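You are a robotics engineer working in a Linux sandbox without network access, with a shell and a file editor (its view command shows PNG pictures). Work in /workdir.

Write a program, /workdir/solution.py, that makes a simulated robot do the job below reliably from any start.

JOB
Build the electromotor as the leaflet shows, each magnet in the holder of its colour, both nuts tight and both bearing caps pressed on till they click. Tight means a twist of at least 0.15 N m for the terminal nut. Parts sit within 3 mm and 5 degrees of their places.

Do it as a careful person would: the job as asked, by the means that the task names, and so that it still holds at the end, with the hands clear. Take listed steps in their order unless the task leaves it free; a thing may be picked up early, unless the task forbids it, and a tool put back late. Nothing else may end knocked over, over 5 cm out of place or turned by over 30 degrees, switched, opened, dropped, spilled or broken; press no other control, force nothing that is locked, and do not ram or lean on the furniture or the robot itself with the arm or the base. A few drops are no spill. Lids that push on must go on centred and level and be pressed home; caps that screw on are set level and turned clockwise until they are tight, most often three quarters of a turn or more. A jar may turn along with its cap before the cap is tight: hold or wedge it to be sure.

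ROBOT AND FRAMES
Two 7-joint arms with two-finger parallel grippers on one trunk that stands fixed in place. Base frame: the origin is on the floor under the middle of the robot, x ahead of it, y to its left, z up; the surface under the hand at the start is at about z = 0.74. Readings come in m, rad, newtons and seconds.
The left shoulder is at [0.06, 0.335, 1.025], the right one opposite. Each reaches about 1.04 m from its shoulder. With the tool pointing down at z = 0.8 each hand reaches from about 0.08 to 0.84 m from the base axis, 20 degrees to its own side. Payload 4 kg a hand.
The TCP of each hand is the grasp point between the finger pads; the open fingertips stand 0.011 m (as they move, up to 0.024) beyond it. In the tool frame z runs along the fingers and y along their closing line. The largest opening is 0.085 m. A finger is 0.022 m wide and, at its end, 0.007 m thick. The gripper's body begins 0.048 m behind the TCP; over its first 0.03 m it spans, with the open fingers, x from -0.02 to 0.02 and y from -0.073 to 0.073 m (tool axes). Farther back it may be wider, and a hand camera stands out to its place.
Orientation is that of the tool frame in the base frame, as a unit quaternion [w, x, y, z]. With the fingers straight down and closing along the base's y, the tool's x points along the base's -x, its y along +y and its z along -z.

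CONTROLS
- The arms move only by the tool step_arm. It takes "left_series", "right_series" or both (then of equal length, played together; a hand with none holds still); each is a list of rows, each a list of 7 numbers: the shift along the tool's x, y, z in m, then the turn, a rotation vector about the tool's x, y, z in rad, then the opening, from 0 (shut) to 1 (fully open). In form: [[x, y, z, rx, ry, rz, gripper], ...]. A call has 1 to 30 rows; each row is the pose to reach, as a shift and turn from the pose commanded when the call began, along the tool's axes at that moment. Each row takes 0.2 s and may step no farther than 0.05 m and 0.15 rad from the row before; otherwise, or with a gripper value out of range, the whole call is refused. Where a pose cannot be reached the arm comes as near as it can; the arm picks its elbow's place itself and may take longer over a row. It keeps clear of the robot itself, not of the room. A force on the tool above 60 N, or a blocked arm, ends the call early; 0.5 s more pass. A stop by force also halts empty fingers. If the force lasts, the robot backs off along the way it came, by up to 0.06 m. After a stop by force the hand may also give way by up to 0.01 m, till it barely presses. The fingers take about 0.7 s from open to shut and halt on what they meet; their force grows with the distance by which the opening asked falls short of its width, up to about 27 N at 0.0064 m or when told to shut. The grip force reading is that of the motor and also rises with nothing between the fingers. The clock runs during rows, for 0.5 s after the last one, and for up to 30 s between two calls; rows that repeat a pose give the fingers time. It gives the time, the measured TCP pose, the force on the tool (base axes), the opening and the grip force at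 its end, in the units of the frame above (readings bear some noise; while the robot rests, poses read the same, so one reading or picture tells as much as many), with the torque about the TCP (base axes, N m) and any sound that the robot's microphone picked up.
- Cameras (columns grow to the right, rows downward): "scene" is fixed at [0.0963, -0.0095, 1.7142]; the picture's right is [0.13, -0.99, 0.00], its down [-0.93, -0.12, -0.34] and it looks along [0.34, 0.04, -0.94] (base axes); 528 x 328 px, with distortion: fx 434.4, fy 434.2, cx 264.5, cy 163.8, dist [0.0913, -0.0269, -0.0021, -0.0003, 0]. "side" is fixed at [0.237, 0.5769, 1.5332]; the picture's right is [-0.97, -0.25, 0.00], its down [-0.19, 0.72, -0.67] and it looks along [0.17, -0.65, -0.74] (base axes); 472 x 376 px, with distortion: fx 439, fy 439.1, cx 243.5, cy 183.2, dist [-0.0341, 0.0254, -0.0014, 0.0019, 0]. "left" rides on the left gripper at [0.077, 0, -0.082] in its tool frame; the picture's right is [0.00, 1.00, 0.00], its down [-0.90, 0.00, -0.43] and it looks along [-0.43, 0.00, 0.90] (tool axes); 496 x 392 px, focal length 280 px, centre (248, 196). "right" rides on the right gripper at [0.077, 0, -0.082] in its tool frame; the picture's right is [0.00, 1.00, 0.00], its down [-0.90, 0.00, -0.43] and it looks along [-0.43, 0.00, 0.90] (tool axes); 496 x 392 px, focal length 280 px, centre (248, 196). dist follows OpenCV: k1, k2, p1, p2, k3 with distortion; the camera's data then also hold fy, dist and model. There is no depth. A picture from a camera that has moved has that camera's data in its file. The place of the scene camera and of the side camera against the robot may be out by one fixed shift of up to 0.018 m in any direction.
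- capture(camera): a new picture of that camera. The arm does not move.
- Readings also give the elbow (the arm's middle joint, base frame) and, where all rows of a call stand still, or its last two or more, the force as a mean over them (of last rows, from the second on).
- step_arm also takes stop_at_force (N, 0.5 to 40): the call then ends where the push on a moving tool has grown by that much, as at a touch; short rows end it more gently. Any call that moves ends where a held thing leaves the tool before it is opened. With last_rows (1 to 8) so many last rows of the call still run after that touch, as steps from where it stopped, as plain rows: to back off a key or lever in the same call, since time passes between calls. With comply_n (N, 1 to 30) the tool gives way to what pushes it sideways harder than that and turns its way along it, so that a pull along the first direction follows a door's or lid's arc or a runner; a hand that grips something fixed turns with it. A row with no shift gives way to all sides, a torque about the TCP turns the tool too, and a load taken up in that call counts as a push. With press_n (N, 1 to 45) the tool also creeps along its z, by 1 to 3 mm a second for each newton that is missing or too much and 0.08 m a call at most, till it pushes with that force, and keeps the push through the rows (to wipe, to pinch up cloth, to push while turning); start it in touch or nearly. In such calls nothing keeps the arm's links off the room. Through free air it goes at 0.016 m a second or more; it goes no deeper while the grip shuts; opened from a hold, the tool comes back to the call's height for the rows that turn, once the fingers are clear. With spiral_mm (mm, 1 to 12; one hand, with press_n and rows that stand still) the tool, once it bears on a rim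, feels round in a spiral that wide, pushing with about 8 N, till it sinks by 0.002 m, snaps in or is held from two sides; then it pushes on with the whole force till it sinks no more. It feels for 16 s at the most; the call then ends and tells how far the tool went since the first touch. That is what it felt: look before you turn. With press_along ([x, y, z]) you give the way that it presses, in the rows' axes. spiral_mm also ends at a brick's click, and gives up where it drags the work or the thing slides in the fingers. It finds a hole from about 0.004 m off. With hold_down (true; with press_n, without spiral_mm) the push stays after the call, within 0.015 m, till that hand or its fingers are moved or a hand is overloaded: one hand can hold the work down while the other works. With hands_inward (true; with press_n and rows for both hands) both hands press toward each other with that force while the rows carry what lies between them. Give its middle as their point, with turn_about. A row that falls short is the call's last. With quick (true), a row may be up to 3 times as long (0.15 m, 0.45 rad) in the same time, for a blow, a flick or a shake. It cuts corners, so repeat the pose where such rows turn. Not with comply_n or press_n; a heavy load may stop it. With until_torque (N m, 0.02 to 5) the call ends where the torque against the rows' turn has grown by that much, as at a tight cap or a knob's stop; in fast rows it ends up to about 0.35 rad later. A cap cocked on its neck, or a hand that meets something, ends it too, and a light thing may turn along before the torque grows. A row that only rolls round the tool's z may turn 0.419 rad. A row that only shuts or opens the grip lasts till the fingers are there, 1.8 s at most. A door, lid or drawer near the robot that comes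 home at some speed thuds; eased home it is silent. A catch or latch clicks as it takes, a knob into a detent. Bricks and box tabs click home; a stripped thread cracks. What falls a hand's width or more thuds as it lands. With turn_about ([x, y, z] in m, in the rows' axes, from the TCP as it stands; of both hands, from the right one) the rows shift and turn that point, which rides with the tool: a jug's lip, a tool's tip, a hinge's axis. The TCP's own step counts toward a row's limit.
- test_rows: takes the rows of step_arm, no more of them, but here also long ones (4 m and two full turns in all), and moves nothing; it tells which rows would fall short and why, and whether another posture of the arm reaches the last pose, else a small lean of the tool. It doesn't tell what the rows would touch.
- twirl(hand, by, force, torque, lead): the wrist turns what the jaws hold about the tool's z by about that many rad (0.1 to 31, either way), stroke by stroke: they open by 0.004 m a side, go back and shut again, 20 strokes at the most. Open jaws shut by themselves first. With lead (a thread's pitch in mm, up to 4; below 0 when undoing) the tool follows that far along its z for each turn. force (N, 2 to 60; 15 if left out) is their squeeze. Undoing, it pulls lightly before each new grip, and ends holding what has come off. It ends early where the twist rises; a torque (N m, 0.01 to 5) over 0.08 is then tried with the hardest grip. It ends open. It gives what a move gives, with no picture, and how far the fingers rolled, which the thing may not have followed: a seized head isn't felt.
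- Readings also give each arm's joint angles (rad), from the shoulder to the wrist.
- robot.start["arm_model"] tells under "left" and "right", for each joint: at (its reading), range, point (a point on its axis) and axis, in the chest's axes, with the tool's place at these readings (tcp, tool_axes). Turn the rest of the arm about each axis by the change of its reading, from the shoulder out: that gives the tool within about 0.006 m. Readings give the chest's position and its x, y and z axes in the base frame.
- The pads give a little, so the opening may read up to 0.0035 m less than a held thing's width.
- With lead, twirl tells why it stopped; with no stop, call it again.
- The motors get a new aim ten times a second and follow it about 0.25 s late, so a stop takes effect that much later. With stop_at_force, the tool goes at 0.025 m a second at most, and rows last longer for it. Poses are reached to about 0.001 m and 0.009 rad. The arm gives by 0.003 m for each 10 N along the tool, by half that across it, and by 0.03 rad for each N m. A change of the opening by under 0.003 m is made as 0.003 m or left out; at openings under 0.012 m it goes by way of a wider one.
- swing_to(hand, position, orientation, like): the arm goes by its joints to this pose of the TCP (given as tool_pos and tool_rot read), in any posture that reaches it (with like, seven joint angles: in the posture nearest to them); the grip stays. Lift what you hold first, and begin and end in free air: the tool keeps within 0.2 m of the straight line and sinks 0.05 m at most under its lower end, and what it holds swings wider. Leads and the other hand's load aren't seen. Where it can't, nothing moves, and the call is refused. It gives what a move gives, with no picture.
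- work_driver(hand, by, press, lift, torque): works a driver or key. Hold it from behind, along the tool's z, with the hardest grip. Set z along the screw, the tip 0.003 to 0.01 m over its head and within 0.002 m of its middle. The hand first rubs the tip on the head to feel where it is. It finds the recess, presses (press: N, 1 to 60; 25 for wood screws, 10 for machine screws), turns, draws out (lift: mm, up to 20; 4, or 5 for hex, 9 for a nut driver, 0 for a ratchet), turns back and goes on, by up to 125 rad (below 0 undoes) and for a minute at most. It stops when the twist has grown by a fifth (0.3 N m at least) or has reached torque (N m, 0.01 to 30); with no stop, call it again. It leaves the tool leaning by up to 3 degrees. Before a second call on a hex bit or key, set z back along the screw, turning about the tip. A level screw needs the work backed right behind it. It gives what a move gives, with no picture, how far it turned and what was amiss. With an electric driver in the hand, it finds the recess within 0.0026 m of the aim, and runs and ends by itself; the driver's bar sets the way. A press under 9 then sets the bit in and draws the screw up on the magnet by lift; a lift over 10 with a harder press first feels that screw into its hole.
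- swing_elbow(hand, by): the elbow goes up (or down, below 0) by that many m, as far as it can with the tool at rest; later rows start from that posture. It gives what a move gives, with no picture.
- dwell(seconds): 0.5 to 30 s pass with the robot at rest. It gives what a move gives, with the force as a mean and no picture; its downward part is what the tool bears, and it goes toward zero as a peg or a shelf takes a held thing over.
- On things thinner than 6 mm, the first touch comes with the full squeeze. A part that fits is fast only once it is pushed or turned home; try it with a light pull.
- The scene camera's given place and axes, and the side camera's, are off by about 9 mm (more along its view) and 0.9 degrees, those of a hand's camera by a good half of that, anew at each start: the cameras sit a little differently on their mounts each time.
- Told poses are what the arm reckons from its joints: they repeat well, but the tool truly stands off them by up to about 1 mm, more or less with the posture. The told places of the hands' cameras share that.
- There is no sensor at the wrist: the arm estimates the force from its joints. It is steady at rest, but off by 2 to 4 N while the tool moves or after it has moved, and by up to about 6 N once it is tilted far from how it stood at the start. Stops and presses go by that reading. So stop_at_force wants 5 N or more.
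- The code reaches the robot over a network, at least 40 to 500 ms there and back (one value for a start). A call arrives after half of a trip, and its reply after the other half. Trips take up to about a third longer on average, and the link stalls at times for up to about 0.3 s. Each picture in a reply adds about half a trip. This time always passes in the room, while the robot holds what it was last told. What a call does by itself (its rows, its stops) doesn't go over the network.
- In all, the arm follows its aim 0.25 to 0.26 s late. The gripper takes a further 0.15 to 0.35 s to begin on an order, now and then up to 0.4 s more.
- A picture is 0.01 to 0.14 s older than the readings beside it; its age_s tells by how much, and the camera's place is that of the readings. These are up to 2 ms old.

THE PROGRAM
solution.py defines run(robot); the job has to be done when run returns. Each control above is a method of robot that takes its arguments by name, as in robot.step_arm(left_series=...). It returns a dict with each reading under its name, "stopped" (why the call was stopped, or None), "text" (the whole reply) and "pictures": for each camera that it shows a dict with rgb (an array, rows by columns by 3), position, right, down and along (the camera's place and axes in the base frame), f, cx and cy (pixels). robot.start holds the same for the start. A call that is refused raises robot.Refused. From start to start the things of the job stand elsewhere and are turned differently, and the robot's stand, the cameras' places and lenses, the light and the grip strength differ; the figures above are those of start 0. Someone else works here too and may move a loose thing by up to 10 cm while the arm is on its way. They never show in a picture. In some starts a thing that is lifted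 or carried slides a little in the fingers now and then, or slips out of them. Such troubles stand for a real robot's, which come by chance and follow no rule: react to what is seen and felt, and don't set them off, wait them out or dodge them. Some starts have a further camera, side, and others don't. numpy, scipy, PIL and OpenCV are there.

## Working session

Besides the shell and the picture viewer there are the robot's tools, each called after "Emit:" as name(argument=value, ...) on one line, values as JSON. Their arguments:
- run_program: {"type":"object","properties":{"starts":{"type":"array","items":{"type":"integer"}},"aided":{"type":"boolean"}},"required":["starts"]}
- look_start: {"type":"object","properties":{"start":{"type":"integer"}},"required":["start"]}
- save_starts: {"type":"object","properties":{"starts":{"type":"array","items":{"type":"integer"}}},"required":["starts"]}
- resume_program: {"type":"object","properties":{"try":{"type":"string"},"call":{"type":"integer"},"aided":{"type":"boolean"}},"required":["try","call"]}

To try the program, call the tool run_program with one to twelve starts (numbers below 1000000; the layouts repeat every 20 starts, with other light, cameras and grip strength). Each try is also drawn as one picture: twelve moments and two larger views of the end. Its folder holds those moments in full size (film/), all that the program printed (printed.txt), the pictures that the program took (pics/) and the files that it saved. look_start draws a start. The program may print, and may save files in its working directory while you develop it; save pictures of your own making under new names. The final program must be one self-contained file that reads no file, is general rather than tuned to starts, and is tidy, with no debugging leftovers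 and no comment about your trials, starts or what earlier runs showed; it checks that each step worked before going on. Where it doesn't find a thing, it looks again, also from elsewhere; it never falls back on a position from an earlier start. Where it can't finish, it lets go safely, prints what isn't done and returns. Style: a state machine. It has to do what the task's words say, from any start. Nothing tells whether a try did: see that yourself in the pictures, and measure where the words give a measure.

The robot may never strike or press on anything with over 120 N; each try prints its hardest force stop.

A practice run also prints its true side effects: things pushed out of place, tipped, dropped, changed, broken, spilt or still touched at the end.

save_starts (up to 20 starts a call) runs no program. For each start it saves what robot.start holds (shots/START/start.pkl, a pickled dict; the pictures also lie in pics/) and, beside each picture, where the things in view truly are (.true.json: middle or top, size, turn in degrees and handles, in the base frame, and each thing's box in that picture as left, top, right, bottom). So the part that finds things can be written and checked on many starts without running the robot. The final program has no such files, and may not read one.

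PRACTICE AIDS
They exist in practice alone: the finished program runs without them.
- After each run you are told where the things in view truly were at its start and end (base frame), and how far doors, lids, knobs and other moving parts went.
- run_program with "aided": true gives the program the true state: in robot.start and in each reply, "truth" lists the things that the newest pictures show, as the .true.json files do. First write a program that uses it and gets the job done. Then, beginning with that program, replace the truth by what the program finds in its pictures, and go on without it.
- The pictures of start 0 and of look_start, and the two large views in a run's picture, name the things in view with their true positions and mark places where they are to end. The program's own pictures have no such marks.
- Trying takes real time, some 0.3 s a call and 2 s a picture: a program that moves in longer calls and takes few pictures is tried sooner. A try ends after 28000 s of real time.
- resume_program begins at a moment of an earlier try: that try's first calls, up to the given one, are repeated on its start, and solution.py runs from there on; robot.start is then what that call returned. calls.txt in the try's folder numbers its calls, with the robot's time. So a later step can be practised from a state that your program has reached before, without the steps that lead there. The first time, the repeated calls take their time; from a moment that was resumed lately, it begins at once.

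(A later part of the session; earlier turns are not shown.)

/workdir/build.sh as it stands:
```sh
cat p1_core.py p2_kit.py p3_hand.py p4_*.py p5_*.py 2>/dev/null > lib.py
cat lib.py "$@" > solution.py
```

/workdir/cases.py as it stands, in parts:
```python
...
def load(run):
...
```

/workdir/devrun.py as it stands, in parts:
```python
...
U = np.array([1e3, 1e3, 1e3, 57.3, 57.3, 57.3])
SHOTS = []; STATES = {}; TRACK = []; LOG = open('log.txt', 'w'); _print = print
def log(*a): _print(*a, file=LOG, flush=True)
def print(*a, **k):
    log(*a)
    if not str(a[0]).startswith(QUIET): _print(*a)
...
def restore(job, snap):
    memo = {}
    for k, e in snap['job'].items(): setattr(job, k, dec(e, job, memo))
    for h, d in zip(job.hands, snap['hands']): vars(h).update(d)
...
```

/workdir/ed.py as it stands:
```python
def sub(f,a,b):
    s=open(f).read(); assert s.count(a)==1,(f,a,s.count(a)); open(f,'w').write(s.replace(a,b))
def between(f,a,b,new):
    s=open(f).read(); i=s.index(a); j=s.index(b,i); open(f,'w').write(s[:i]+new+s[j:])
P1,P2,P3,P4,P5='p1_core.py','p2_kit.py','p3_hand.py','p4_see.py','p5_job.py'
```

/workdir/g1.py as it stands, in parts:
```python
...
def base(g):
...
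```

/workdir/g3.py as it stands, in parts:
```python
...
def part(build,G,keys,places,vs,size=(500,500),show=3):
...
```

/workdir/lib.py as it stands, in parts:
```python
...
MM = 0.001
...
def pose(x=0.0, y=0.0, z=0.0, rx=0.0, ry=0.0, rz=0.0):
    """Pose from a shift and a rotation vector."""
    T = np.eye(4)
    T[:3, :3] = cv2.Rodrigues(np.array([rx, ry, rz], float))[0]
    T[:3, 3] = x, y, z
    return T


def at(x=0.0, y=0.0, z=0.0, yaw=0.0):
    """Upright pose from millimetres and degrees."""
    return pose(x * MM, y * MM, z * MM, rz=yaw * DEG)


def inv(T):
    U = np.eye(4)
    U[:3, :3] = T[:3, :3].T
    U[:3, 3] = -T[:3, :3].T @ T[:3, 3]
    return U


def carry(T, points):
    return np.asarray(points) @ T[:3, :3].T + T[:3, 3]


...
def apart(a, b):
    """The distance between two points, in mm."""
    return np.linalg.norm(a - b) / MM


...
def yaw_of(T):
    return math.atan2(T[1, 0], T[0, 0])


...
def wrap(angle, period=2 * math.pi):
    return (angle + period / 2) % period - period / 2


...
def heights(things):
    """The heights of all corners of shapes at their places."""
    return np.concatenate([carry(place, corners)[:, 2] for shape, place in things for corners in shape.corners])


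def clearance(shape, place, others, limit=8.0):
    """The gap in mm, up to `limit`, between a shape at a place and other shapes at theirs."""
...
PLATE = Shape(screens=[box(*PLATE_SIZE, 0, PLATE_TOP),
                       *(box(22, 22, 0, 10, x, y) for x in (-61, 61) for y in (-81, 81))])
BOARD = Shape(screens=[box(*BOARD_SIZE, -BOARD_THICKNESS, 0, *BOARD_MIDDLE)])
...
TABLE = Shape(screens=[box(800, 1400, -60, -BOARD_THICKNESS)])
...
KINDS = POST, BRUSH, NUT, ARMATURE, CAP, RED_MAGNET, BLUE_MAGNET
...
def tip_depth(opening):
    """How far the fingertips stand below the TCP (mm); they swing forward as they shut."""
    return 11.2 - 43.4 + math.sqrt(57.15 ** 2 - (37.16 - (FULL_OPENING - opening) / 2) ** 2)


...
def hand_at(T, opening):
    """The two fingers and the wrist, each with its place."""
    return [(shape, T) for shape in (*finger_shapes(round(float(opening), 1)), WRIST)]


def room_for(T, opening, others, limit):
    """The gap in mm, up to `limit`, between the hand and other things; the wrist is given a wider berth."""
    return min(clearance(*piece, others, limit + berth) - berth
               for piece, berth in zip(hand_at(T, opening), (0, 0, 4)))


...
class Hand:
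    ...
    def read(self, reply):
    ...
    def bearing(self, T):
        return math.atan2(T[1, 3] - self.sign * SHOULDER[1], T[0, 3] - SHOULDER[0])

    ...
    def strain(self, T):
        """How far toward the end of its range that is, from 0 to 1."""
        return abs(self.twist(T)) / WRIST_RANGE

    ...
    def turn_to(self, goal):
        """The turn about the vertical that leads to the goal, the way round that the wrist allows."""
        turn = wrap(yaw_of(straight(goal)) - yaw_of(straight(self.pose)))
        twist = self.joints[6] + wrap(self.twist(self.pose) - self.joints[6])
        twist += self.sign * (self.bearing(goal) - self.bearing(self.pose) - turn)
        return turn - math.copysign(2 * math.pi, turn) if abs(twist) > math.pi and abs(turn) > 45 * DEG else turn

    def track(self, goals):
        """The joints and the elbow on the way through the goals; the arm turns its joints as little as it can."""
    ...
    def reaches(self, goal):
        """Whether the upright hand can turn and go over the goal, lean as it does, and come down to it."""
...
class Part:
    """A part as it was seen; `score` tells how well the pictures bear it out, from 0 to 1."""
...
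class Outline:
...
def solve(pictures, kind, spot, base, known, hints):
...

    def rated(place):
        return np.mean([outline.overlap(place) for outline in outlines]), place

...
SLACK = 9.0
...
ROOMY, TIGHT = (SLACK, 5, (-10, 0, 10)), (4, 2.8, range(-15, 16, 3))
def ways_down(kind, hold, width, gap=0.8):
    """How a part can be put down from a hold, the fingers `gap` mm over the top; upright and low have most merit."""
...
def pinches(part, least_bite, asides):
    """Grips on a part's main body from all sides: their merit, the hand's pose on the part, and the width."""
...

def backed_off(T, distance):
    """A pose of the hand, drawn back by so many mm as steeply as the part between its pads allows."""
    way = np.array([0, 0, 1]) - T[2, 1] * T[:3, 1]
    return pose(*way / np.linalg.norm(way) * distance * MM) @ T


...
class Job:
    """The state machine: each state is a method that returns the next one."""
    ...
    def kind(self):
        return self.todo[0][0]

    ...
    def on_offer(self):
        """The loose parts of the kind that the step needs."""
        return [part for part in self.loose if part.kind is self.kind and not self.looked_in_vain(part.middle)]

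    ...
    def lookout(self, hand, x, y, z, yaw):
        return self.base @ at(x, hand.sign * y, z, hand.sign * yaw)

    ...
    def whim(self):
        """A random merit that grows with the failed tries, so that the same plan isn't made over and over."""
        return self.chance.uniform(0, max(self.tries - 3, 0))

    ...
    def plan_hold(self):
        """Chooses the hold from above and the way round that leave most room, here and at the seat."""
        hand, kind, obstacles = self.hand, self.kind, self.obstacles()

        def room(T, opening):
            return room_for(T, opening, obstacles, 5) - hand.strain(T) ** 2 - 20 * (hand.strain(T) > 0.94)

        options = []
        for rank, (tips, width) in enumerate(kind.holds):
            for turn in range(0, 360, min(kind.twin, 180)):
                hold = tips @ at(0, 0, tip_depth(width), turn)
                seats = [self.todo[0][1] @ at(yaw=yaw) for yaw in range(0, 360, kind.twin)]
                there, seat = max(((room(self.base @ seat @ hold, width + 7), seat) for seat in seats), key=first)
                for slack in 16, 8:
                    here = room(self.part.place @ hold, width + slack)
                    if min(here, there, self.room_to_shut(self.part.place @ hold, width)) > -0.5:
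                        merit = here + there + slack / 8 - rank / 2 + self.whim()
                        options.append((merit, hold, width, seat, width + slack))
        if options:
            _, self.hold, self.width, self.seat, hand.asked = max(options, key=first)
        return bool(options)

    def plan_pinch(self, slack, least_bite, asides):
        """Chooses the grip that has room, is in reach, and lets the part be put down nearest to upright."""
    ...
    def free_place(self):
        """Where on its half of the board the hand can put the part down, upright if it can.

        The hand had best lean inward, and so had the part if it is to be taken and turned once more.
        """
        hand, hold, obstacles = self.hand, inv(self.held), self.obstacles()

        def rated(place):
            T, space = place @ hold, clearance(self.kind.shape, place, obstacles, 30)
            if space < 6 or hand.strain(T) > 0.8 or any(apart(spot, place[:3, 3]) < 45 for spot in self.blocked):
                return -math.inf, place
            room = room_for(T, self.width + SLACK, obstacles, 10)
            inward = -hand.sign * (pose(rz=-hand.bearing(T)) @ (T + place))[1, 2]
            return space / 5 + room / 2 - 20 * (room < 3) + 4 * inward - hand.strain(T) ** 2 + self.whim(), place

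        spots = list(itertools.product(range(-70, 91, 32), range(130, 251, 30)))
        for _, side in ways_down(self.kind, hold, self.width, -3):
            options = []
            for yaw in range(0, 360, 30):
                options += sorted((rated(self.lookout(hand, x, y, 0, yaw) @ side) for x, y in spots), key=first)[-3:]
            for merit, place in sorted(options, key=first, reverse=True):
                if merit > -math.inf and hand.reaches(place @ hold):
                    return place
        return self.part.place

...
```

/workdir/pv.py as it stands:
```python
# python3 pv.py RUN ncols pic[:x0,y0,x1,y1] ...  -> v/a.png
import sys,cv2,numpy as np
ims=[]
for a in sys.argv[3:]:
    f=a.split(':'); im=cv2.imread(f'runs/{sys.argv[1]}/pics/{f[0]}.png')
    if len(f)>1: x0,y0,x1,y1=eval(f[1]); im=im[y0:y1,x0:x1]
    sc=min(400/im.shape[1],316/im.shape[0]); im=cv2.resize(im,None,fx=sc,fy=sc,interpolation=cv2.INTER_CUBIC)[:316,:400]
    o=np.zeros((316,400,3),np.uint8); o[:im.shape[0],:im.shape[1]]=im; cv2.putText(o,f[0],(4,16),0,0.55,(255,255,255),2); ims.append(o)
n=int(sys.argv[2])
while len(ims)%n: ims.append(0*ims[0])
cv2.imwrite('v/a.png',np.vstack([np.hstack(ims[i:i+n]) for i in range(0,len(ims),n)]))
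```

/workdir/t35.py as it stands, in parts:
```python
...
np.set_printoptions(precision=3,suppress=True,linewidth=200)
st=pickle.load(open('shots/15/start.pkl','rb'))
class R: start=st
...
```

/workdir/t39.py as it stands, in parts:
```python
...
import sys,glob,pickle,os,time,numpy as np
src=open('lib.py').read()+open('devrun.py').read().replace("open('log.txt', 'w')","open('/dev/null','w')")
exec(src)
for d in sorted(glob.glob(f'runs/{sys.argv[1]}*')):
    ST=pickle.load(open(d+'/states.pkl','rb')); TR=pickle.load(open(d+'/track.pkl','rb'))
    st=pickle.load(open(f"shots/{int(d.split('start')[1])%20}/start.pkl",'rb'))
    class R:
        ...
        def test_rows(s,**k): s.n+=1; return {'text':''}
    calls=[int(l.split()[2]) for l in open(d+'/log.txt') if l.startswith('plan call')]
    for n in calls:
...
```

View /workdir/v/a.png

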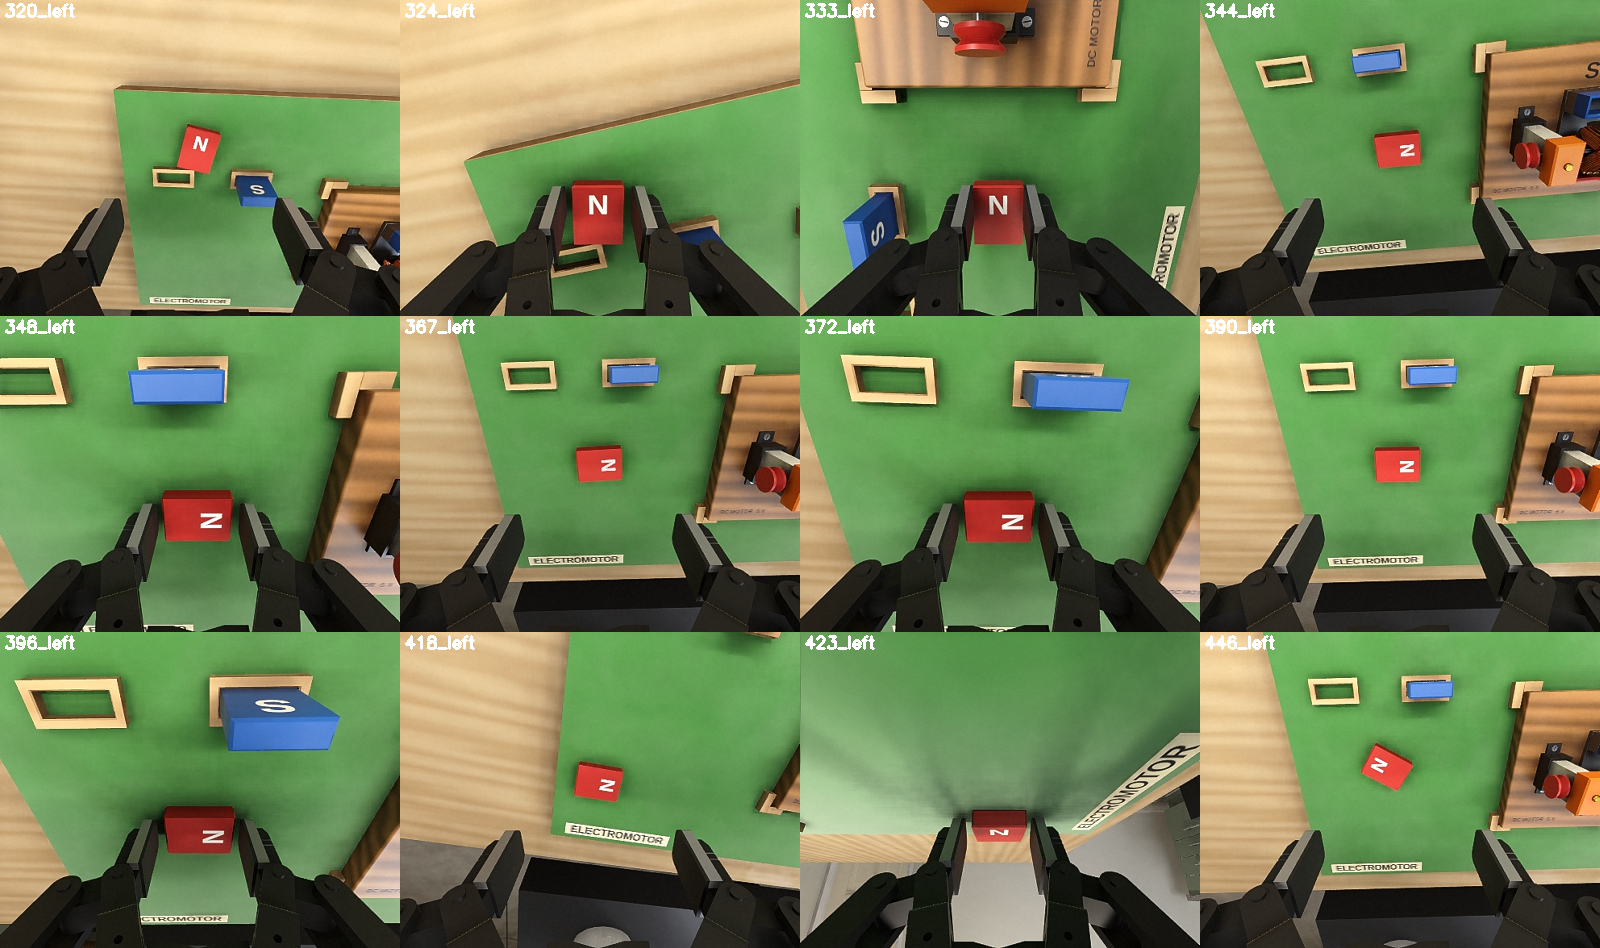

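```bash
cd /workdir && cat > t41.py <<'E'
import sys,glob,pickle,os,time,numpy as np
src=open('lib.py').read()+open('devrun.py').read().replace("open('log.txt', 'w')","open('/dev/null','w')")
exec(src)
d='runs/046_start615'
ST=pickle.load(open(d+'/states.pkl','rb')); TR=pickle.load(open(d+'/track.pkl','rb'))
st=pickle.load(open("shots/15/start.pkl",'rb'))
class R:
    start=st; n=0; t=0; Refused=KeyError
    def test_rows(s,**k): s.n+=1; return {'text':''}
n=320
JOB=j=Job(R()); restore(j,ST[n][1]); r=[t for t in TR if t[0]<=n][-1][3]
for h in j.hands: h.read({**r,'text':''})
hand=j.hand; p0=j.part.place
_print(inv(j.base)@p0)
ground = [(BOARD, j.base), (TABLE, j.base), (PLATE, j.base)]
for x,y in (-6,161),(-6,191),(-70,251):
    place=at(x+69,y-220)@p0; j.loose.remove(j.part); j.part=Part(j.kind,place,.9); j.loose.append(j.part)
    obstacles=j.obstacles(); seen=set()
    for merit,hold,width in pinches(j.part,5,(-10,0,10)):
        T=place@hold
        if ways_down(j.kind,hold,width)[0][1][2,2]>.9 and room_for(T,width,ground,1)>.8:
            room=min(room_for(backed_off(T,dd),width+9,[j.part.solid,*obstacles],3) for dd in (0,8,18,32))
            key=tuple(T[:3,:3].round(1).ravel())
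            if key in seen: continue
            seen.add(key)
            _print(x,y,f'merit {merit:.1f} w{width} z',T[:3,2],f'cam {T[2,0]:.2f} strain {hand.strain(T):.2f} room {room:.1f} reach',hand.reaches(T))
E
python3 t41.py; python3 pv.py 045_start615 3 423_left 425_left 428_left 434_left 441_left 444_left
```

```text
[[ 0.    1.    0.   -0.07]
 [-0.    0.   -1.    0.24]
 [-1.    0.    0.    0.01]
 [ 0.    0.    0.    1.  ]]
-6 161 merit 9.9 w30.0 z [-0.   -0.64  0.77] cam -0.64 strain 0.57 room -16.4 reach True
-6 161 merit 8.9 w30.0 z [-0.   -0.77  0.64] cam -0.77 strain 0.56 room -16.9 reach True
-6 161 merit 9.9 w30.0 z [-0.   -0.64  0.77] cam 0.64 strain 0.46 room -21.2 reach True
-6 191 merit 9.9 w30.0 z [-0.   -0.64  0.77] cam -0.64 strain 0.54 room -6.5 reach True
-6 191 merit 8.9 w30.0 z [-0.   -0.77  0.64] cam -0.77 strain 0.53 room -16.9 reach True
-6 191 merit 9.9 w30.0 z [-0.   -0.64  0.77] cam 0.64 strain 0.49 room -21.7 reach True
-70 251 merit 9.9 w30.0 z [-0.   -0.64  0.77] cam -0.64 strain 0.48 room 3.0 reach True
-70 251 merit 8.9 w30.0 z [-0.   -0.77  0.64] cam -0.77 strain 0.47 room 3.0 reach True
-70 251 merit 8.9 w30.0 z [-0.   -0.64  0.77] cam 0.64 strain 0.54 room 2.0 reach True
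```

View /workdir/v/a.png

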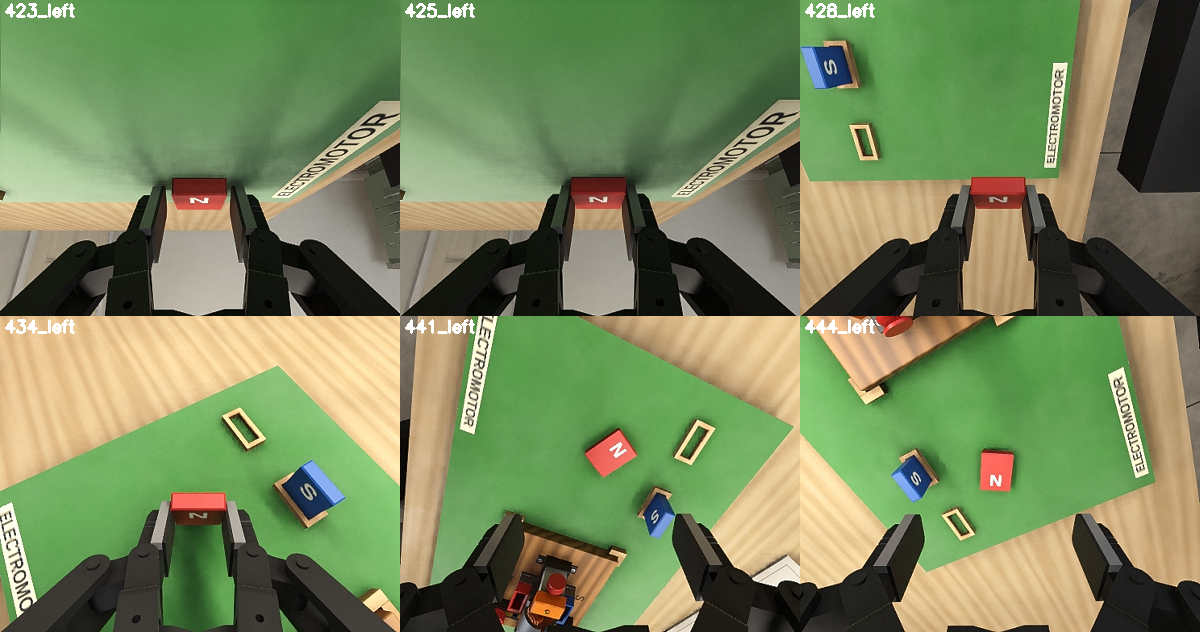

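```bash
cd /workdir && cp lib.py lib.v036.bak && cp p4_turn.py p4_turn.v8.bak && cat t40.py | head -60 && python3 - <<'E'
from ed import *
sub('p4_turn.py','''def backed_off(T, distance):''','''def next_pinch(kind, side):
    """The best grip, if there is one, on a part that lies free on this side: the hand's pose on it and the width."""
    grips = sorted(pinches(Part(kind, side, 1), *ROOMY[1:]), key=first, reverse=True)
    return [(hold, width) for _, hold, width in grips if heights(hand_at(side @ hold, width)).min() > 0.8 * MM][:1]


def backed_off(T, distance):''')
sub(P5,'''        The hand had best lean inward, and so had the part if it is to be taken and turned once more.
        """''','''        The hand had best lean inward, and so had the part if it is to be taken and turned once more.
        There has to be room for that next grip, too.
        """''')
sub(P5,'''        def rated(place):
            T, space = place @ hold''','''        def rated(place, grips):
            T, space = place @ hold''')
sub(P5,'''            room = room_for(T, self.width + SLACK, obstacles, 10)
            inward''','''            room = min(room_for(place @ grip, width + SLACK, obstacles, 10) for grip, width in grips)
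            inward''')
sub(P5,'''            options = []
            for yaw in range(0, 360, 30):
                options += sorted((rated(self.lookout(hand, x, y, 0, yaw) @ side) for x, y in spots), key=first)[-3:]
''','''            options, grips = [], [(hold, self.width), *next_pinch(self.kind, side)]
            for yaw in range(0, 360, 30):
                places = (self.lookout(hand, x, y, 0, yaw) @ side for x, y in spots)
                options += sorted((rated(place, grips) for place in places), key=first)[-3:]
''')
sub(P5,'''        """Chooses the hold from above and the way round that leave most room, here and at the seat."""''',
'''        """Chooses the hold from above and the way round with most room, here and at the seat, and least turn."""''')
sub(P5,'''        options = []
        for rank, (tips, width) in enumerate(kind.holds):
            for turn in range(0, 360, min(kind.twin, 180)):
                hold = tips @ at(0, 0, tip_depth(width), turn)
                seats = [self.todo[0][1] @ at(yaw=yaw) for yaw in range(0, 360, kind.twin)]
                there, seat = max(((room(self.base @ seat @ hold, width + 7), seat) for seat in seats), key=first)
''','''        def seated(yaw, hold, width):
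            seat = self.todo[0][1] @ at(yaw=yaw)
            swing = abs(wrap(yaw_of(self.base @ seat) - yaw_of(self.part.place))) * (kind.twin == 180)
            return room(self.base @ seat @ hold, width + 7) - swing / 10, seat

        options = []
        for rank, (tips, width) in enumerate(kind.holds):
            for turn in range(0, 360, min(kind.twin, 180)):
                hold = tips @ at(0, 0, tip_depth(width), turn)
                there, seat = max((seated(yaw, hold, width) for yaw in range(0, 360, kind.twin)), key=first)
''')
E
sh build.sh; python3 -c "
import json,glob
f=sorted(glob.glob('shots/15/pics/*scene*.true.json')+glob.glob('shots/15/*scene*.true.json'))[0]; print(f); print(open(f).read()[:700])"
```

```text
import pickle,numpy as np
from lib import *
BY={1:(.47,-.065),15:(.42,.135),10:(.52,-.015),0:(.42,.035)}
TR=pickle.load(open('runs/032_start35/track.pkl','rb'))
for side,sg in (('right',-1),('left',1)):
  for lay,(bx,by) in BY.items():
    st=pickle.load(open(f'shots/{lay}/start.pkl','rb'))
    class R: start=st
    h=Hand(R,side,[]); h.wall=by-.7; q0,p0=h.joints,h.pose
    row=[]
    for x,y in ((-70,130),(-70,250),(26,190),(90,130),(90,250)):
        s=''
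        for d in range(0,360,30):   # lean direction from the bearing, + = inward
            ok=0
            for cam in (0,180):
                h.joints,h.pose=q0,p0
                P=pose(bx+x*MM,by+sg*y*MM,.87); b=h.bearing(P)
                T=P@pose(rz=b-sg*d*DEG)@pose(ry=50*DEG)@at(yaw=cam); G=pose(z=-.08)@T
                mid=pose(rz=h.turn_to(straight(T))/2)@h.pose; mid[:3,3]=(h.pose[:3,3]+T[:3,3])/2
                way=mid,straight(T),T,G
                J=np.array([j for j,_ in h.track(way)])
                if h.at_ease(*way) and J[:,5].max()<2.0 and abs(J[:,6]).max()<3.0 and abs(J[:,1]).max()<2.15 and h.strain(T)<.92: ok+=1
            s+='.12'[ok]
        row.append(s)
    print(side,lay,' '.join(row))
shots/15/pics/000_scene.true.json
{"time_s": 0.0, "things": [{"name": "bearing post", "centre": [0.34, 0.37, 0.789], "size": [0.012, 0.024, 0.048], "yaw": -90.0, "tilt": 0, "foot_top_z": [0.765, 0.813], "box": [156, 218, 167, 234]}, {"name": "bearing post", "centre": [0.34, 0.305, 0.789], "size": [0.012, 0.024, 0.048], "yaw": -90.0, "tilt": 0, "foot_top_z": [0.765, 0.813], "box": [187, 213, 197, 229]}, {"name": "wound armature", "centre": [0.51, -0.073, 0.787], "size": [0.038, 0.037, 0.144], "yaw": 0.0, "tilt": 90, "foot_top_z": [0.765, 0.809], "box": [312, 117, 372, 135]}, {"name": "red magnet block", "centre": [0.49, 0.375, 0.785], "size": [0.03, 0.01, 0.04], "yaw": -90.0, "tilt": 0, "foot_top_z": [0.765, 0.805], "box": [1
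```

```bash
cd /workdir && cat > t42.py <<'E'
# plan_hold choices, old lib vs new, all layouts from the truth
import pickle,json,numpy as np,types
def load(f):
    m=types.ModuleType('m'); exec(open(f).read(),m.__dict__); return m
def choices(m,lay):
    st=pickle.load(open(f'shots/{lay}/start.pkl','rb')); th=json.load(open(f'shots/{lay}/pics/000_scene.true.json'))['things']
    class R: start=st; Refused=KeyError
    j=m.Job(R()); b=[t for t in th if t['name']=='motor base'][0]['centre']; j.base=m.pose(b[0],b[1],.765)
    lay0=json.load(open('shots/15/pics/000_scene.true.json'))['things']
    for t in lay0:
        for k in m.KINDS:
            if k.name in t['name']:
                c=np.array(t['centre'])-[.42-b[0],.135-b[1],0]
                rest=k.rests[0]; P=m.pose(c[0],c[1],.765)@rest
                j.loose.append(m.Part(k,P,1))
    j.stands=[(p.kind.stand,p.place) for p in j.loose if p.kind.stand]
    out=[]
    while j.todo:
        j.part=min(j.on_offer(),key=lambda p:m.apart(p.middle,j.base[:3,3]))
        j.hand=j.hands[0 if j.part.middle[1]>b[1] else 1]
        ok=j.plan_hold()
        out.append((j.kind.name,ok,j.width,round(m.yaw_of(j.hold)/m.DEG),round(j.hold[0,3]*1e3),round(m.yaw_of(m.inv(j.todo[0][1])@j.seat)/m.DEG),j.hand.asked))
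        j.loose.remove(j.part); j.done.append(j.todo.pop(0))
    return out
A,B=load('lib.v036.bak'),load('lib.py')
for lay in range(20):
    a,b=choices(A,lay),choices(B,lay)
    print(lay,'changed:',[(x,y[2:]) for x,y in zip(a,b) if x!=y],'| half-turned now:',[y[0] for y in b if y[5] and 'nut' not in y[0]], 'ALL OK' if all(y[1] for y in b) else 'FAIL')
E
python3 t42.py
```

```text
0 changed: [] | half-turned now: [] ALL OK
1 changed: [] | half-turned now: [] ALL OK
2 changed: [] | half-turned now: [] ALL OK
3 changed: [] | half-turned now: [] ALL OK
4 changed: [] | half-turned now: [] ALL OK
5 changed: [] | half-turned now: [] ALL OK
6 changed: [] | half-turned now: [] ALL OK
7 changed: [] | half-turned now: [] ALL OK
8 changed: [] | half-turned now: [] ALL OK
9 changed: [] | half-turned now: [] ALL OK
10 changed: [] | half-turned now: [] ALL OK
11 changed: [] | half-turned now: [] ALL OK
12 changed: [] | half-turned now: [] ALL OK
13 changed: [] | half-turned now: [] ALL OK
14 changed: [] | half-turned now: [] ALL OK
15 changed: [(('bearing cap', True, 29, -90, 0, 180, 45), (29, 90, 0, 0, 45))] | half-turned now: [] ALL OK
16 changed: [] | half-turned now: [] ALL OK
17 changed: [(('bearing cap', True, 29, -90, 0, 180, 45), (29, 90, 0, 0, 45))] | half-turned now: [] ALL OK
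18 changed: [] | half-turned now: [] ALL OK
19 changed: [] | half-turned now: [] ALL OK
```

```bash
cd /workdir && python3 - <<'E'
import time
exec(open('lib.py').read())
np.set_printoptions(precision=2,suppress=True)
for k in KINDS[:-1]:
    for s in k.sides[:6]:
        t=time.time(); g=next_pinch(k,s)
        print(k.name,'up',s[2,:3].round(1),[( (s@h)[:3,2],w,'then up',ways_down(k,h,w)[0][1][2,2].round()) for h,w in g],f'{time.time()-t:.1f}s')
E
```

```text
bearing post up [0. 0. 1.] [(array([0., 0., 1.]), np.float64(12.0), 'then up', np.float64(1.0))] 0.2s
bearing post up [ 0.  0. -1.] [(array([ 0.  , -0.64,  0.77]), np.float64(24.0), 'then up', np.float64(0.0))] 0.2s
bearing post up [0. 1. 0.] [(array([ 0.  , -0.64,  0.77]), np.float64(24.0), 'then up', np.float64(1.0))] 0.1s
bearing post up [1. 0. 0.] [(array([ 0.  , -0.64,  0.77]), np.float64(12.0), 'then up', np.float64(1.0))] 0.1s
bearing post up [ 0. -1.  0.] [(array([ 0.  , -0.64,  0.77]), np.float64(24.0), 'then up', np.float64(1.0))] 0.1s
bearing post up [-1. -0.  0.] [(array([ 0.  , -0.64,  0.77]), np.float64(12.0), 'then up', np.float64(1.0))] 0.1s
brush holder up [0. 0. 1.] [(array([0., 0., 1.]), np.float64(15.8), 'then up', np.float64(1.0))] 0.1s
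brush holder up [ 0.  0. -1.] [(array([ 0.  , -0.77,  0.64]), np.float64(45.3), 'then up', np.float64(0.0))] 0.1s
brush holder up [0. 1. 0.] [(array([ 0.  , -0.77,  0.64]), np.float64(45.3), 'then up', np.float64(1.0))] 0.1s
brush holder up [1. 0. 0.] [(array([ 0.  , -0.77,  0.64]), np.float64(15.8), 'then up', np.float64(1.0))] 0.1s
brush holder up [ 0. -1.  0.] [(array([ 0.  , -0.77,  0.64]), np.float64(45.3), 'then up', np.float64(1.0))] 0.1s
brush holder up [-1. -0.  0.] [(array([ 0.  , -0.77,  0.64]), np.float64(15.8), 'then up', np.float64(1.0))] 0.2s
terminal nut up [0. 0. 1.] [(array([0., 0., 1.]), np.float64(23.4), 'then up', np.float64(1.0))] 0.3s
terminal nut up [ 0.  0. -1.] [(array([ 0.56, -0.32,  0.77]), np.float64(23.3), 'then up', np.float64(0.0))] 0.3s
terminal nut up [0. 1. 0.] [(array([ 0.  , -0.64,  0.77]), np.float64(23.4), 'then up', np.float64(1.0))] 0.3s
terminal nut up [0.5 0.9 0. ] [(array([ 0.  , -0.64,  0.77]), np.float64(23.3), 'then up', np.float64(1.0))] 0.3s
terminal nut up [0.9 0.5 0. ] [(array([ 0.  , -0.64,  0.77]), np.float64(23.3), 'then up', np.float64(1.0))] 0.3s
terminal nut up [1. 0. 0.] [(array([ 0.  , -0.64,  0.77]), np.float64(23.4), 'then up', np.float64(1.0))] 0.3s
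armature up [0. 0. 1.] [(array([0.  , 0.17, 0.98]), np.float64(37.8), 'then up', np.float64(1.0))] 0.1s
armature up [ 0.  0. -1.] [(array([ 0.  , -0.77,  0.64]), np.float64(37.8), 'then up', np.float64(0.0))] 0.1s
armature up [0. 1. 0.] [(array([ 0.  , -0.77,  0.64]), np.float64(37.8), 'then up', np.float64(1.0))] 0.2s
armature up [1. 0. 0.] [(array([0.17, 0.  , 0.98]), np.float64(37.8), 'then up', np.float64(0.0))] 0.1s
armature up [ 0. -1.  0.] [(array([ 0.  , -0.77,  0.64]), np.float64(37.8), 'then up', np.float64(1.0))] 0.2s
armature up [-1. -0.  0.] [(array([-0.17,  0.  ,  0.98]), np.float64(37.8), 'then up', np.float64(0.0))] 0.1s
bearing cap up [0. 0. 1.] [(array([0., 0., 1.]), np.float64(17.0), 'then up', np.float64(1.0))] 0.1s
bearing cap up [ 0.  0. -1.] [(array([0.64, 0.  , 0.77]), np.float64(17.0), 'then up', np.float64(0.0))] 0.1s
bearing cap up [0. 1. 0.] [(array([ 0.  , -0.77,  0.64]), np.float64(29.2), 'then up', np.float64(1.0))] 0.1s
bearing cap up [1. 0. 0.] [(array([ 0.  , -0.77,  0.64]), np.float64(17.0), 'then up', np.float64(1.0))] 0.2s
bearing cap up [ 0. -1.  0.] [(array([ 0.  , -0.77,  0.64]), np.float64(29.2), 'then up', np.float64(1.0))] 0.1s
bearing cap up [-1. -0.  0.] [(array([ 0.  , -0.77,  0.64]), np.float64(17.0), 'then up', np.float64(1.0))] 0.2s
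red magnet up [0. 0. 1.] [(array([0., 0., 1.]), np.float64(30.0), 'then up', np.float64(1.0))] 0.2s
red magnet up [ 0.  0. -1.] [(array([0.64, 0.  , 0.77]), np.float64(30.0), 'then up', np.float64(0.0))] 0.2s
red magnet up [0. 1. 0.] [(array([ 0.  , -0.77,  0.64]), np.float64(10.0), 'then up', np.float64(1.0))] 0.2s
red magnet up [1. 0. 0.] [(array([ 0.  , -0.77,  0.64]), np.float64(30.0), 'then up', np.float64(1.0))] 0.1s
red magnet up [ 0. -1.  0.] [(array([ 0.  , -0.77,  0.64]), np.float64(10.0), 'then up', np.float64(1.0))] 0.2s
red magnet up [-1. -0.  0.] [(array([ 0.  , -0.77,  0.64]), np.float64(30.0), 'then up', np.float64(1.0))] 0.1s
```

```bash
cd /workdir && cat > t43.py <<'E'
# after a flat put-down, can the next pinch stand the part up?  old lib vs new
import sys,glob,pickle,os,time,numpy as np,types
def load(f):
    m=types.ModuleType('m'); exec(open(f).read()+open('devrun.py').read().replace("open('log.txt', 'w')","open('/dev/null','w')"),m.__dict__); return m
libs=[load('lib.v036.bak'),load('lib.py')]
for d in sorted(sum((glob.glob(f'runs/{p}*') for p in sys.argv[1:]),[])):
    if not os.path.exists(d+'/states.pkl') or not os.path.exists(d+'/track.pkl'): continue
    ST=pickle.load(open(d+'/states.pkl','rb')); TR=pickle.load(open(d+'/track.pkl','rb'))
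    st=pickle.load(open(f"shots/{int(d.split('start')[1])%20}/start.pkl",'rb'))
    class R:
        start=st; n=0; t=0; Refused=KeyError
        def test_rows(s,**k): return {'text':''}
    for n in [int(l.split()[2]) for l in open(d+'/log.txt') if l.startswith('plan call')]:
        res=[]
        for m in libs:
            m.JOB=j=m.Job(R())
            try: m.restore(j,ST[n][1])
            except Exception as e: break
            r=([t for t in TR if t[0]<=n] or TR[:1])[-1][3]
            for h in j.hands: h.read({**r,'text':''}); h.wall=j.base[1,3]-.7
            j.tries=0; seq=''; t=time.time()
            for k in range(6):
                if j.part.upright and j.plan_hold(): seq+='H'; break
                if not (j.plan_pinch(*m.ROOMY) or j.plan_pinch(*m.TIGHT)): seq+='X'; break
                j.held=m.inv(j.hold); j.loose.remove(j.part); j.blocked=[]; pl=j.free_place(); j.held=None
                seq+='F' if pl is j.part.place else 'u' if pl[2,2]>.9 else '-'
                j.part=m.Part(j.kind,pl,.9); j.loose.append(j.part); j.tries+=1
            res.append(f'{seq} ({time.time()-t:.0f}s)')
            if seq in('H','uH') and m is libs[0] and n%3: break
        if len(res)==2: print(d[5:],n,j.kind.name,*res,flush=True)
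E
timeout 560 python3 t43.py 046 035 034 033 032
```

```text
033_start55 85 bearing post -uH (8s) ------ (17s)
033_start55 111 bearing post uH (4s) uH (5s)
033_start55 138 bearing post -uH (7s) ------ (21s)
033_start55 279 brush holder H (0s) H (0s)
033_start55 325 brush holder -uH (14s) -uH (15s)
033_start55 349 brush holder -uH (15s) -uH (16s)
033_start71 159 brush holder uH (6s) uH (7s)
033_start71 222 terminal nut H (1s) H (1s)
033_start71 435 bearing cap H (0s) H (0s)
033_start71 499 bearing cap --uH (27s) -uH (14s)
033_start71 525 bearing cap uH (10s) uH (11s)
033_start71 696 blue magnet H (0s) H (0s)
033_start76 64 bearing post -uH (5s) -uH (6s)
033_start76 90 bearing post uH (3s) uH (4s)
033_start76 189 terminal nut uH (9s) uH (10s)
033_start76 348 bearing cap H (0s) H (0s)
033_start76 474 blue magnet uH (4s) uH (4s)
033_start76 501 blue magnet H (0s) H (0s)
033_start77 64 bearing post -uH (9s) -uH (10s)
033_start77 96 bearing post uH (3s) uH (4s)
033_start77 186 brush holder H (0s) H (0s)
033_start77 225 brush holder H (0s) H (0s)
033_start77 264 brush holder H (0s) H (0s)
033_start77 303 brush holder H (0s) H (0s)
033_start84 105 brush holder uH (6s) uH (7s)
033_start84 216 terminal nut -uH (19s) -uH (20s)
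033_start84 351 bearing cap H (0s) H (0s)
033_start92 50 bearing post -uH (6s) -uH (7s)
033_start92 213 terminal nut -uH (16s) -uH (19s)
033_start92 415 bearing cap --uH (22s) -uH (15s)
033_start92 441 bearing cap uH (9s) uH (10s)
033_start92 474 bearing cap H (0s) H (0s)
034_start108 126 brush holder uH (10s) uH (11s)
034_start108 174 brush holder H (0s) H (0s)
034_start108 327 armature H (0s) H (0s)
034_start108 417 red magnet H (0s) H (0s)
```

```bash
cd /workdir && cat > t44.py <<'E'
import sys,glob,pickle,os,time,numpy as np,types
def load(f):
    m=types.ModuleType('m'); exec(open(f).read()+open('devrun.py').read().replace("open('log.txt', 'w')","open('/dev/null','w')"),m.__dict__); return m
d='runs/'+sys.argv[1]; n=int(sys.argv[2])
ST=pickle.load(open(d+'/states.pkl','rb')); TR=pickle.load(open(d+'/track.pkl','rb'))
st=pickle.load(open(f"shots/{int(d.split('start')[1])%20}/start.pkl",'rb'))
class R:
    start=st; n=0; t=0; Refused=KeyError
    def test_rows(s,**k): return {'text':''}
for f in 'lib.v036.bak','lib.py':
    m=load(f); m.JOB=j=m.Job(R()); m.restore(j,ST[n][1]); r=[t for t in TR if t[0]<=n][-1][3]
    for h in j.hands: h.read({**r,'text':''}); h.wall=j.base[1,3]-.7
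    j.tries=0; print(f,j.hand.side)
    for k in range(3):
        if j.part.upright and j.plan_hold(): break
        assert j.plan_pinch(*m.ROOMY) or j.plan_pinch(*m.TIGHT)
        T=j.part.place@j.hold; print('  pinch',j.width,T[:3,2],'cam',T[2,0].round(2))
        j.held=m.inv(j.hold); j.loose.remove(j.part); j.blocked=[]; pl=j.free_place(); j.held=None
        j.part=m.Part(j.kind,pl,.9); 
        print('  put at',(m.carry(m.inv(j.base),j.part.middle)*1e3).round(),'top',pl[:3,2],'y',pl[:3,1])
        side=m.pose(rz=0)@pl; side=m.pose(-pl[0,3],-pl[1,3],-j.base[2,3])@pl
        for merit,hold,w in sorted(m.pinches(j.part,5,(-10,0,10)),key=m.first,reverse=True)[:40]:
            T=pl@hold
            if m.heights(m.hand_at(T,w)).min()>j.base[2,3]+.0008 and m.ways_down(j.kind,hold,w)[0][1][2,2]>.9 and abs(m.carry(m.inv(hold),j.kind.shape.corners[0].mean(0))[0])<.004:
                print(f'      {merit:.1f} w{w}',T[:3,2],f'cam {T[2,0]:.2f} strain {j.hand.strain(T):.2f} room {m.room_for(T,w+9,j.obstacles(),10):.1f}','reach',j.hand.reaches(T))
        j.loose.append(j.part); j.tries+=1
E
python3 t44.py 033_start55 85 | cut -c1-150 | awk '!s[$0]++' | head -70
```

```text
lib.v036.bak right
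  pinch 24.0 [-0.01 -0.21  0.98] cam -0.21
  put at [  26. -250.    6.] top [-0.5   0.87  0.  ] y [ 0. -0.  1.]
      12.5 w24.0 [-0.38  0.66  0.64] cam -0.76 strain 0.52 room -10.0 reach True
      11.5 w24.0 [-0.38  0.66  0.64] cam -0.76 strain 0.53 room -7.0 reach True
  pinch 24.0 [-0.32  0.56  0.77] cam 0.64
  put at [  26. -250.   24.] top [ 0. -0.  1.] y [-0.5   0.87  0.  ]
      14.3 w12.0 [ 0. -0.  1.] cam -0.00 strain 1.03 room 10.0 reach True
      14.3 w24.0 [ 0. -0.  1.] cam 0.00 strain 0.51 room 10.0 reach True
      14.3 w12.0 [ 0. -0.  1.] cam 0.00 strain 0.00 room 10.0 reach True
      14.3 w24.0 [ 0. -0.  1.] cam -0.00 strain 0.52 room 10.0 reach True
      14.3 w12.0 [-0.15 -0.09  0.99] cam 0.17 strain 1.03 room 10.0 reach True
      14.3 w12.0 [-0.15 -0.09  0.99] cam -0.17 strain 0.00 room 10.0 reach True
      14.3 w24.0 [-0.08  0.15  0.99] cam -0.17 strain 0.52 room 10.0 reach True
lib.py right
  put at [  26. -250.    6.] top [-0.87 -0.5   0.  ] y [ 0. -0.  1.]
      12.5 w24.0 [-0.66 -0.38  0.64] cam -0.76 strain 0.00 room 8.9 reach False
      11.5 w24.0 [-0.66 -0.38  0.64] cam -0.76 strain 0.00 room 9.8 reach False
  pinch 24.0 [0.15 0.09 0.98] cam 0.18
```

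```bash
cd /workdir && python3 - <<'E'
from ed import *
between('p4_turn.py','def next_pinch(','def backed_off(','''def next_pinches(kind, side):
    """The best grips on a part that lies free on this side, with the camera over and under the wrist."""
    grips = [(merit, hold, width) for merit, hold, width in pinches(Part(kind, side, 1), *ROOMY[1:])
             if heights(hand_at(side @ hold, width)).min() > 0.8 * MM]
    grips.sort(key=first)
    return {(side @ hold)[2, 0] > 0: (hold, width) for merit, hold, width in grips if merit > grips[-1][0] - 5}.values()


''')
sub(P5,'''            room = min(room_for(place @ grip, width + SLACK, obstacles, 10) for grip, width in grips)
''','''            room = room_for(T, self.width + SLACK, obstacles, 10)
            boxed_in = all(room_for(place @ grip, width + SLACK, obstacles, 1) < 0.5 for grip, width in grips)
''')
sub(P5,'''            return space / 5 + room / 2 - 20 * (room < 3) + 4 * inward - hand.strain(T) ** 2 + self.whim(), place
''','''            merit = space / 5 + room / 2 - 20 * (room < 3) - 2.5 * boxed_in + 4 * inward - hand.strain(T) ** 2
            return merit + self.whim(), place
''')
sub(P5,'''options, grips = [], [(hold, self.width), *next_pinch(self.kind, side)]''','''options, grips = [], next_pinches(self.kind, side)''')
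E
sh build.sh
cat > t45.py <<'E'
# synthetic fallen parts: number of put-downs till upright, old lib vs new.  t45.py seed n
import sys,pickle,json,numpy as np,types,time
def load(f):
    m=types.ModuleType('m'); exec(open(f).read(),m.__dict__); return m
libs=[load(f) for f in sys.argv[3:] or ('lib.v036.bak','lib.py')]
lay0=json.load(open('shots/15/pics/000_scene.true.json'))['things']
TR=pickle.load(open('runs/046_start615/track.pkl','rb'))
def setup(m,lay,step,rng):
    st=pickle.load(open(f'shots/{lay}/start.pkl','rb')); th=json.load(open(f'shots/{lay}/pics/000_scene.true.json'))['things']
    class R:
        start=st; Refused=KeyError
        def test_rows(s,**k): return {'text':''}
    j=m.Job(R()); b=[t for t in th if t['name']=='motor base'][0]['centre']; j.base=m.pose(b[0],b[1],.765)
    for t in lay0:
        for k in m.KINDS:
            if k.name in t['name']:
                c=np.array(t['centre'])-[.42-b[0],.135-b[1],0]; j.loose.append(m.Part(k,m.pose(c[0],c[1],.765)@k.rests[0],1))
    j.stands=[(p.kind.stand,p.place) for p in j.loose if p.kind.stand]
    for s in range(step+1):
        j.part=min(j.on_offer(),key=lambda p:m.apart(p.middle,j.base[:3,3])); j.loose.remove(j.part)
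        if s<step: j.done.append(j.todo.pop(0))
    sg=1 if j.part.middle[1]>b[1] else -1; j.hand=h=j.hands[sg<0]; h.wall=b[1]-.7
    rest=j.kind.rests[rng.integers(1,len(j.kind.rests))]
    while True:
        P=j.base@m.at(rng.uniform(-100,100),sg*rng.uniform(110,270),0,rng.uniform(0,360))@rest
        if m.clearance(j.kind.shape,P,j.obstacles())>3: break
    j.part=m.Part(j.kind,P,.9); j.loose.append(j.part)
    h.read({**TR[30][3],'text':''})
    return j
def goto(m,h,xy):
    G=m.pose(*xy,.88); G=G@m.pose(rz=h.bearing(G)+np.pi)
    mid=m.pose(rz=h.turn_to(G)/2)@h.pose; mid[:3,3]=(h.pose[:3,3]+G[:3,3])/2
    h.joints=list(h.track([mid,G]))[-1][0]; h.pose=G
for case in range(int(sys.argv[1]),int(sys.argv[1])+int(sys.argv[2])):
    r0=np.random.default_rng(case); lay=int(r0.integers(20)); step=int(r0.choice([0,1,2,3,4,5,7,8,9,10])); res=[]
    for m in libs:
        j=setup(m,lay,step,np.random.default_rng(case+1000)); seq=''; j.tries=1
        for k in range(6):
            goto(m,j.hand,j.part.middle[:2])
            if j.part.upright and j.plan_hold(): seq+='H'; break
            if not (j.plan_pinch(*m.ROOMY) or j.plan_pinch(*m.TIGHT)): seq+='X'; break
            j.held=m.inv(j.hold); j.loose.remove(j.part); j.blocked=[]; pl=j.free_place(); j.held=None
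            seq+='F' if pl is j.part.place else 'u' if pl[2,2]>.9 else '-'
            j.part=m.Part(j.kind,pl,.9); j.loose.append(j.part); j.tries+=1
        res.append(seq)
        if seq in ('uH','X'): break
    print(case,lay,step,j.kind.name,*res,flush=True)
E
(timeout 560 python3 t45.py 0 40 > a.txt 2>&1 & timeout 560 python3 t45.py 100 40 > b.txt 2>&1; wait); cat a.txt b.txt | awk '{print}' | grep -v -E "[a-z] uH$"; cat a.txt b.txt | wc -l
```

```text
0 17 7 bearing cap --uH -uH
1 9 5 terminal nut -uH -uH
2 16 2 brush holder -uH -uH
3 16 0 bearing post -uH -uH
4 14 10 blue magnet -uH -uH
6 8 5 terminal nut -uH -uH
8 14 3 brush holder --uH --uH
9 8 9 red magnet -uH -uH
14 3 9 red magnet -uH -uH
15 18 7 bearing cap -uH --uH
16 10 5 terminal nut --uH -uH
18 17 3 brush holder -uH -uH
19 11 4 terminal nut -uH -uH
103 11 3 brush holder --uH --uH
105 5 7 bearing cap -uH -uH
107 2 7 bearing cap -uH -uH
108 0 9 red magnet -uH -uH
109 11 5 terminal nut -uH -uH
110 11 10 blue magnet -uH -uH
115 12 8 bearing cap -uH -uH
117 2 9 red magnet -uH -uH
118 7 10 blue magnet -uH -uH
120 6 9 red magnet -uH -uH
124 17 8 bearing cap -uH -uH
126 6 0 bearing post -uH -uH
127 10 0 bearing post -uH -uH
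129 11 3 brush holder -uH -uH
130 14 4 terminal nut -uH -uH
134 15 10 blue magnet -uH -uH
135 9 5 terminal nut -uH -uH
136 19 1 bearing post -uH -uH
137 9 9 red magnet -uH -uH
58
```

```bash
cd /workdir && sed 's/lay=int(r0.integers(20)); step=int(r0.choice(\[0,1,2,3,4,5,7,8,9,10\]))/lay=int(r0.choice([15,17,15,13,19])); step=int(r0.choice([9,9,9,10,7,0]))/' t45.py > t46.py && (timeout 500 python3 t46.py 200 60 > a.txt 2>&1 & (timeout 250 python3 t43.py 033_start55 033_start71 > b.txt 2>&1; timeout 250 python3 t46.py 300 60 >> b.txt 2>&1); wait); cat a.txt b.txt | grep -v -E "[a-z] uH$"; cat a.txt b.txt | wc -l
```

```text
201 17 0 bearing post -uH -uH
203 17 7 bearing cap --uH --uH
204 13 10 blue magnet -uH -uH
205 15 0 bearing post -uH -uH
213 15 10 blue magnet -uH -uH
214 15 9 red magnet -uH -uH
218 15 0 bearing post -uH -uH
219 15 7 bearing cap -uH -uH
220 13 0 bearing post -uH -uH
221 17 9 red magnet -uH -uH
222 15 9 red magnet -uH -uH
223 17 0 bearing post -uH -uH
226 19 7 bearing cap ----uH -uH
227 15 9 red magnet -uH -uH
229 15 0 bearing post -uH -uH
033_start55 85 bearing post -uH (7s) -uH (8s)
033_start55 111 bearing post uH (4s) uH (5s)
033_start55 138 bearing post -uH (7s) -uH (8s)
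033_start55 279 brush holder H (0s) H (0s)
033_start55 325 brush holder -uH (13s) -uH (16s)
033_start55 349 brush holder -uH (14s) -uH (15s)
033_start71 159 brush holder uH (6s) uH (7s)
033_start71 222 terminal nut H (1s) H (1s)
033_start71 435 bearing cap H (0s) H (0s)
033_start71 499 bearing cap --uH (30s) -uH (18s)
033_start71 525 bearing cap uH (11s) uH (11s)
033_start71 696 blue magnet H (0s) H (0s)
301 17 9 red magnet -uH -uH
307 19 10 blue magnet -uH -uH
308 13 7 bearing cap -uH -uH
311 17 9 red magnet ----uH -uH
54
```

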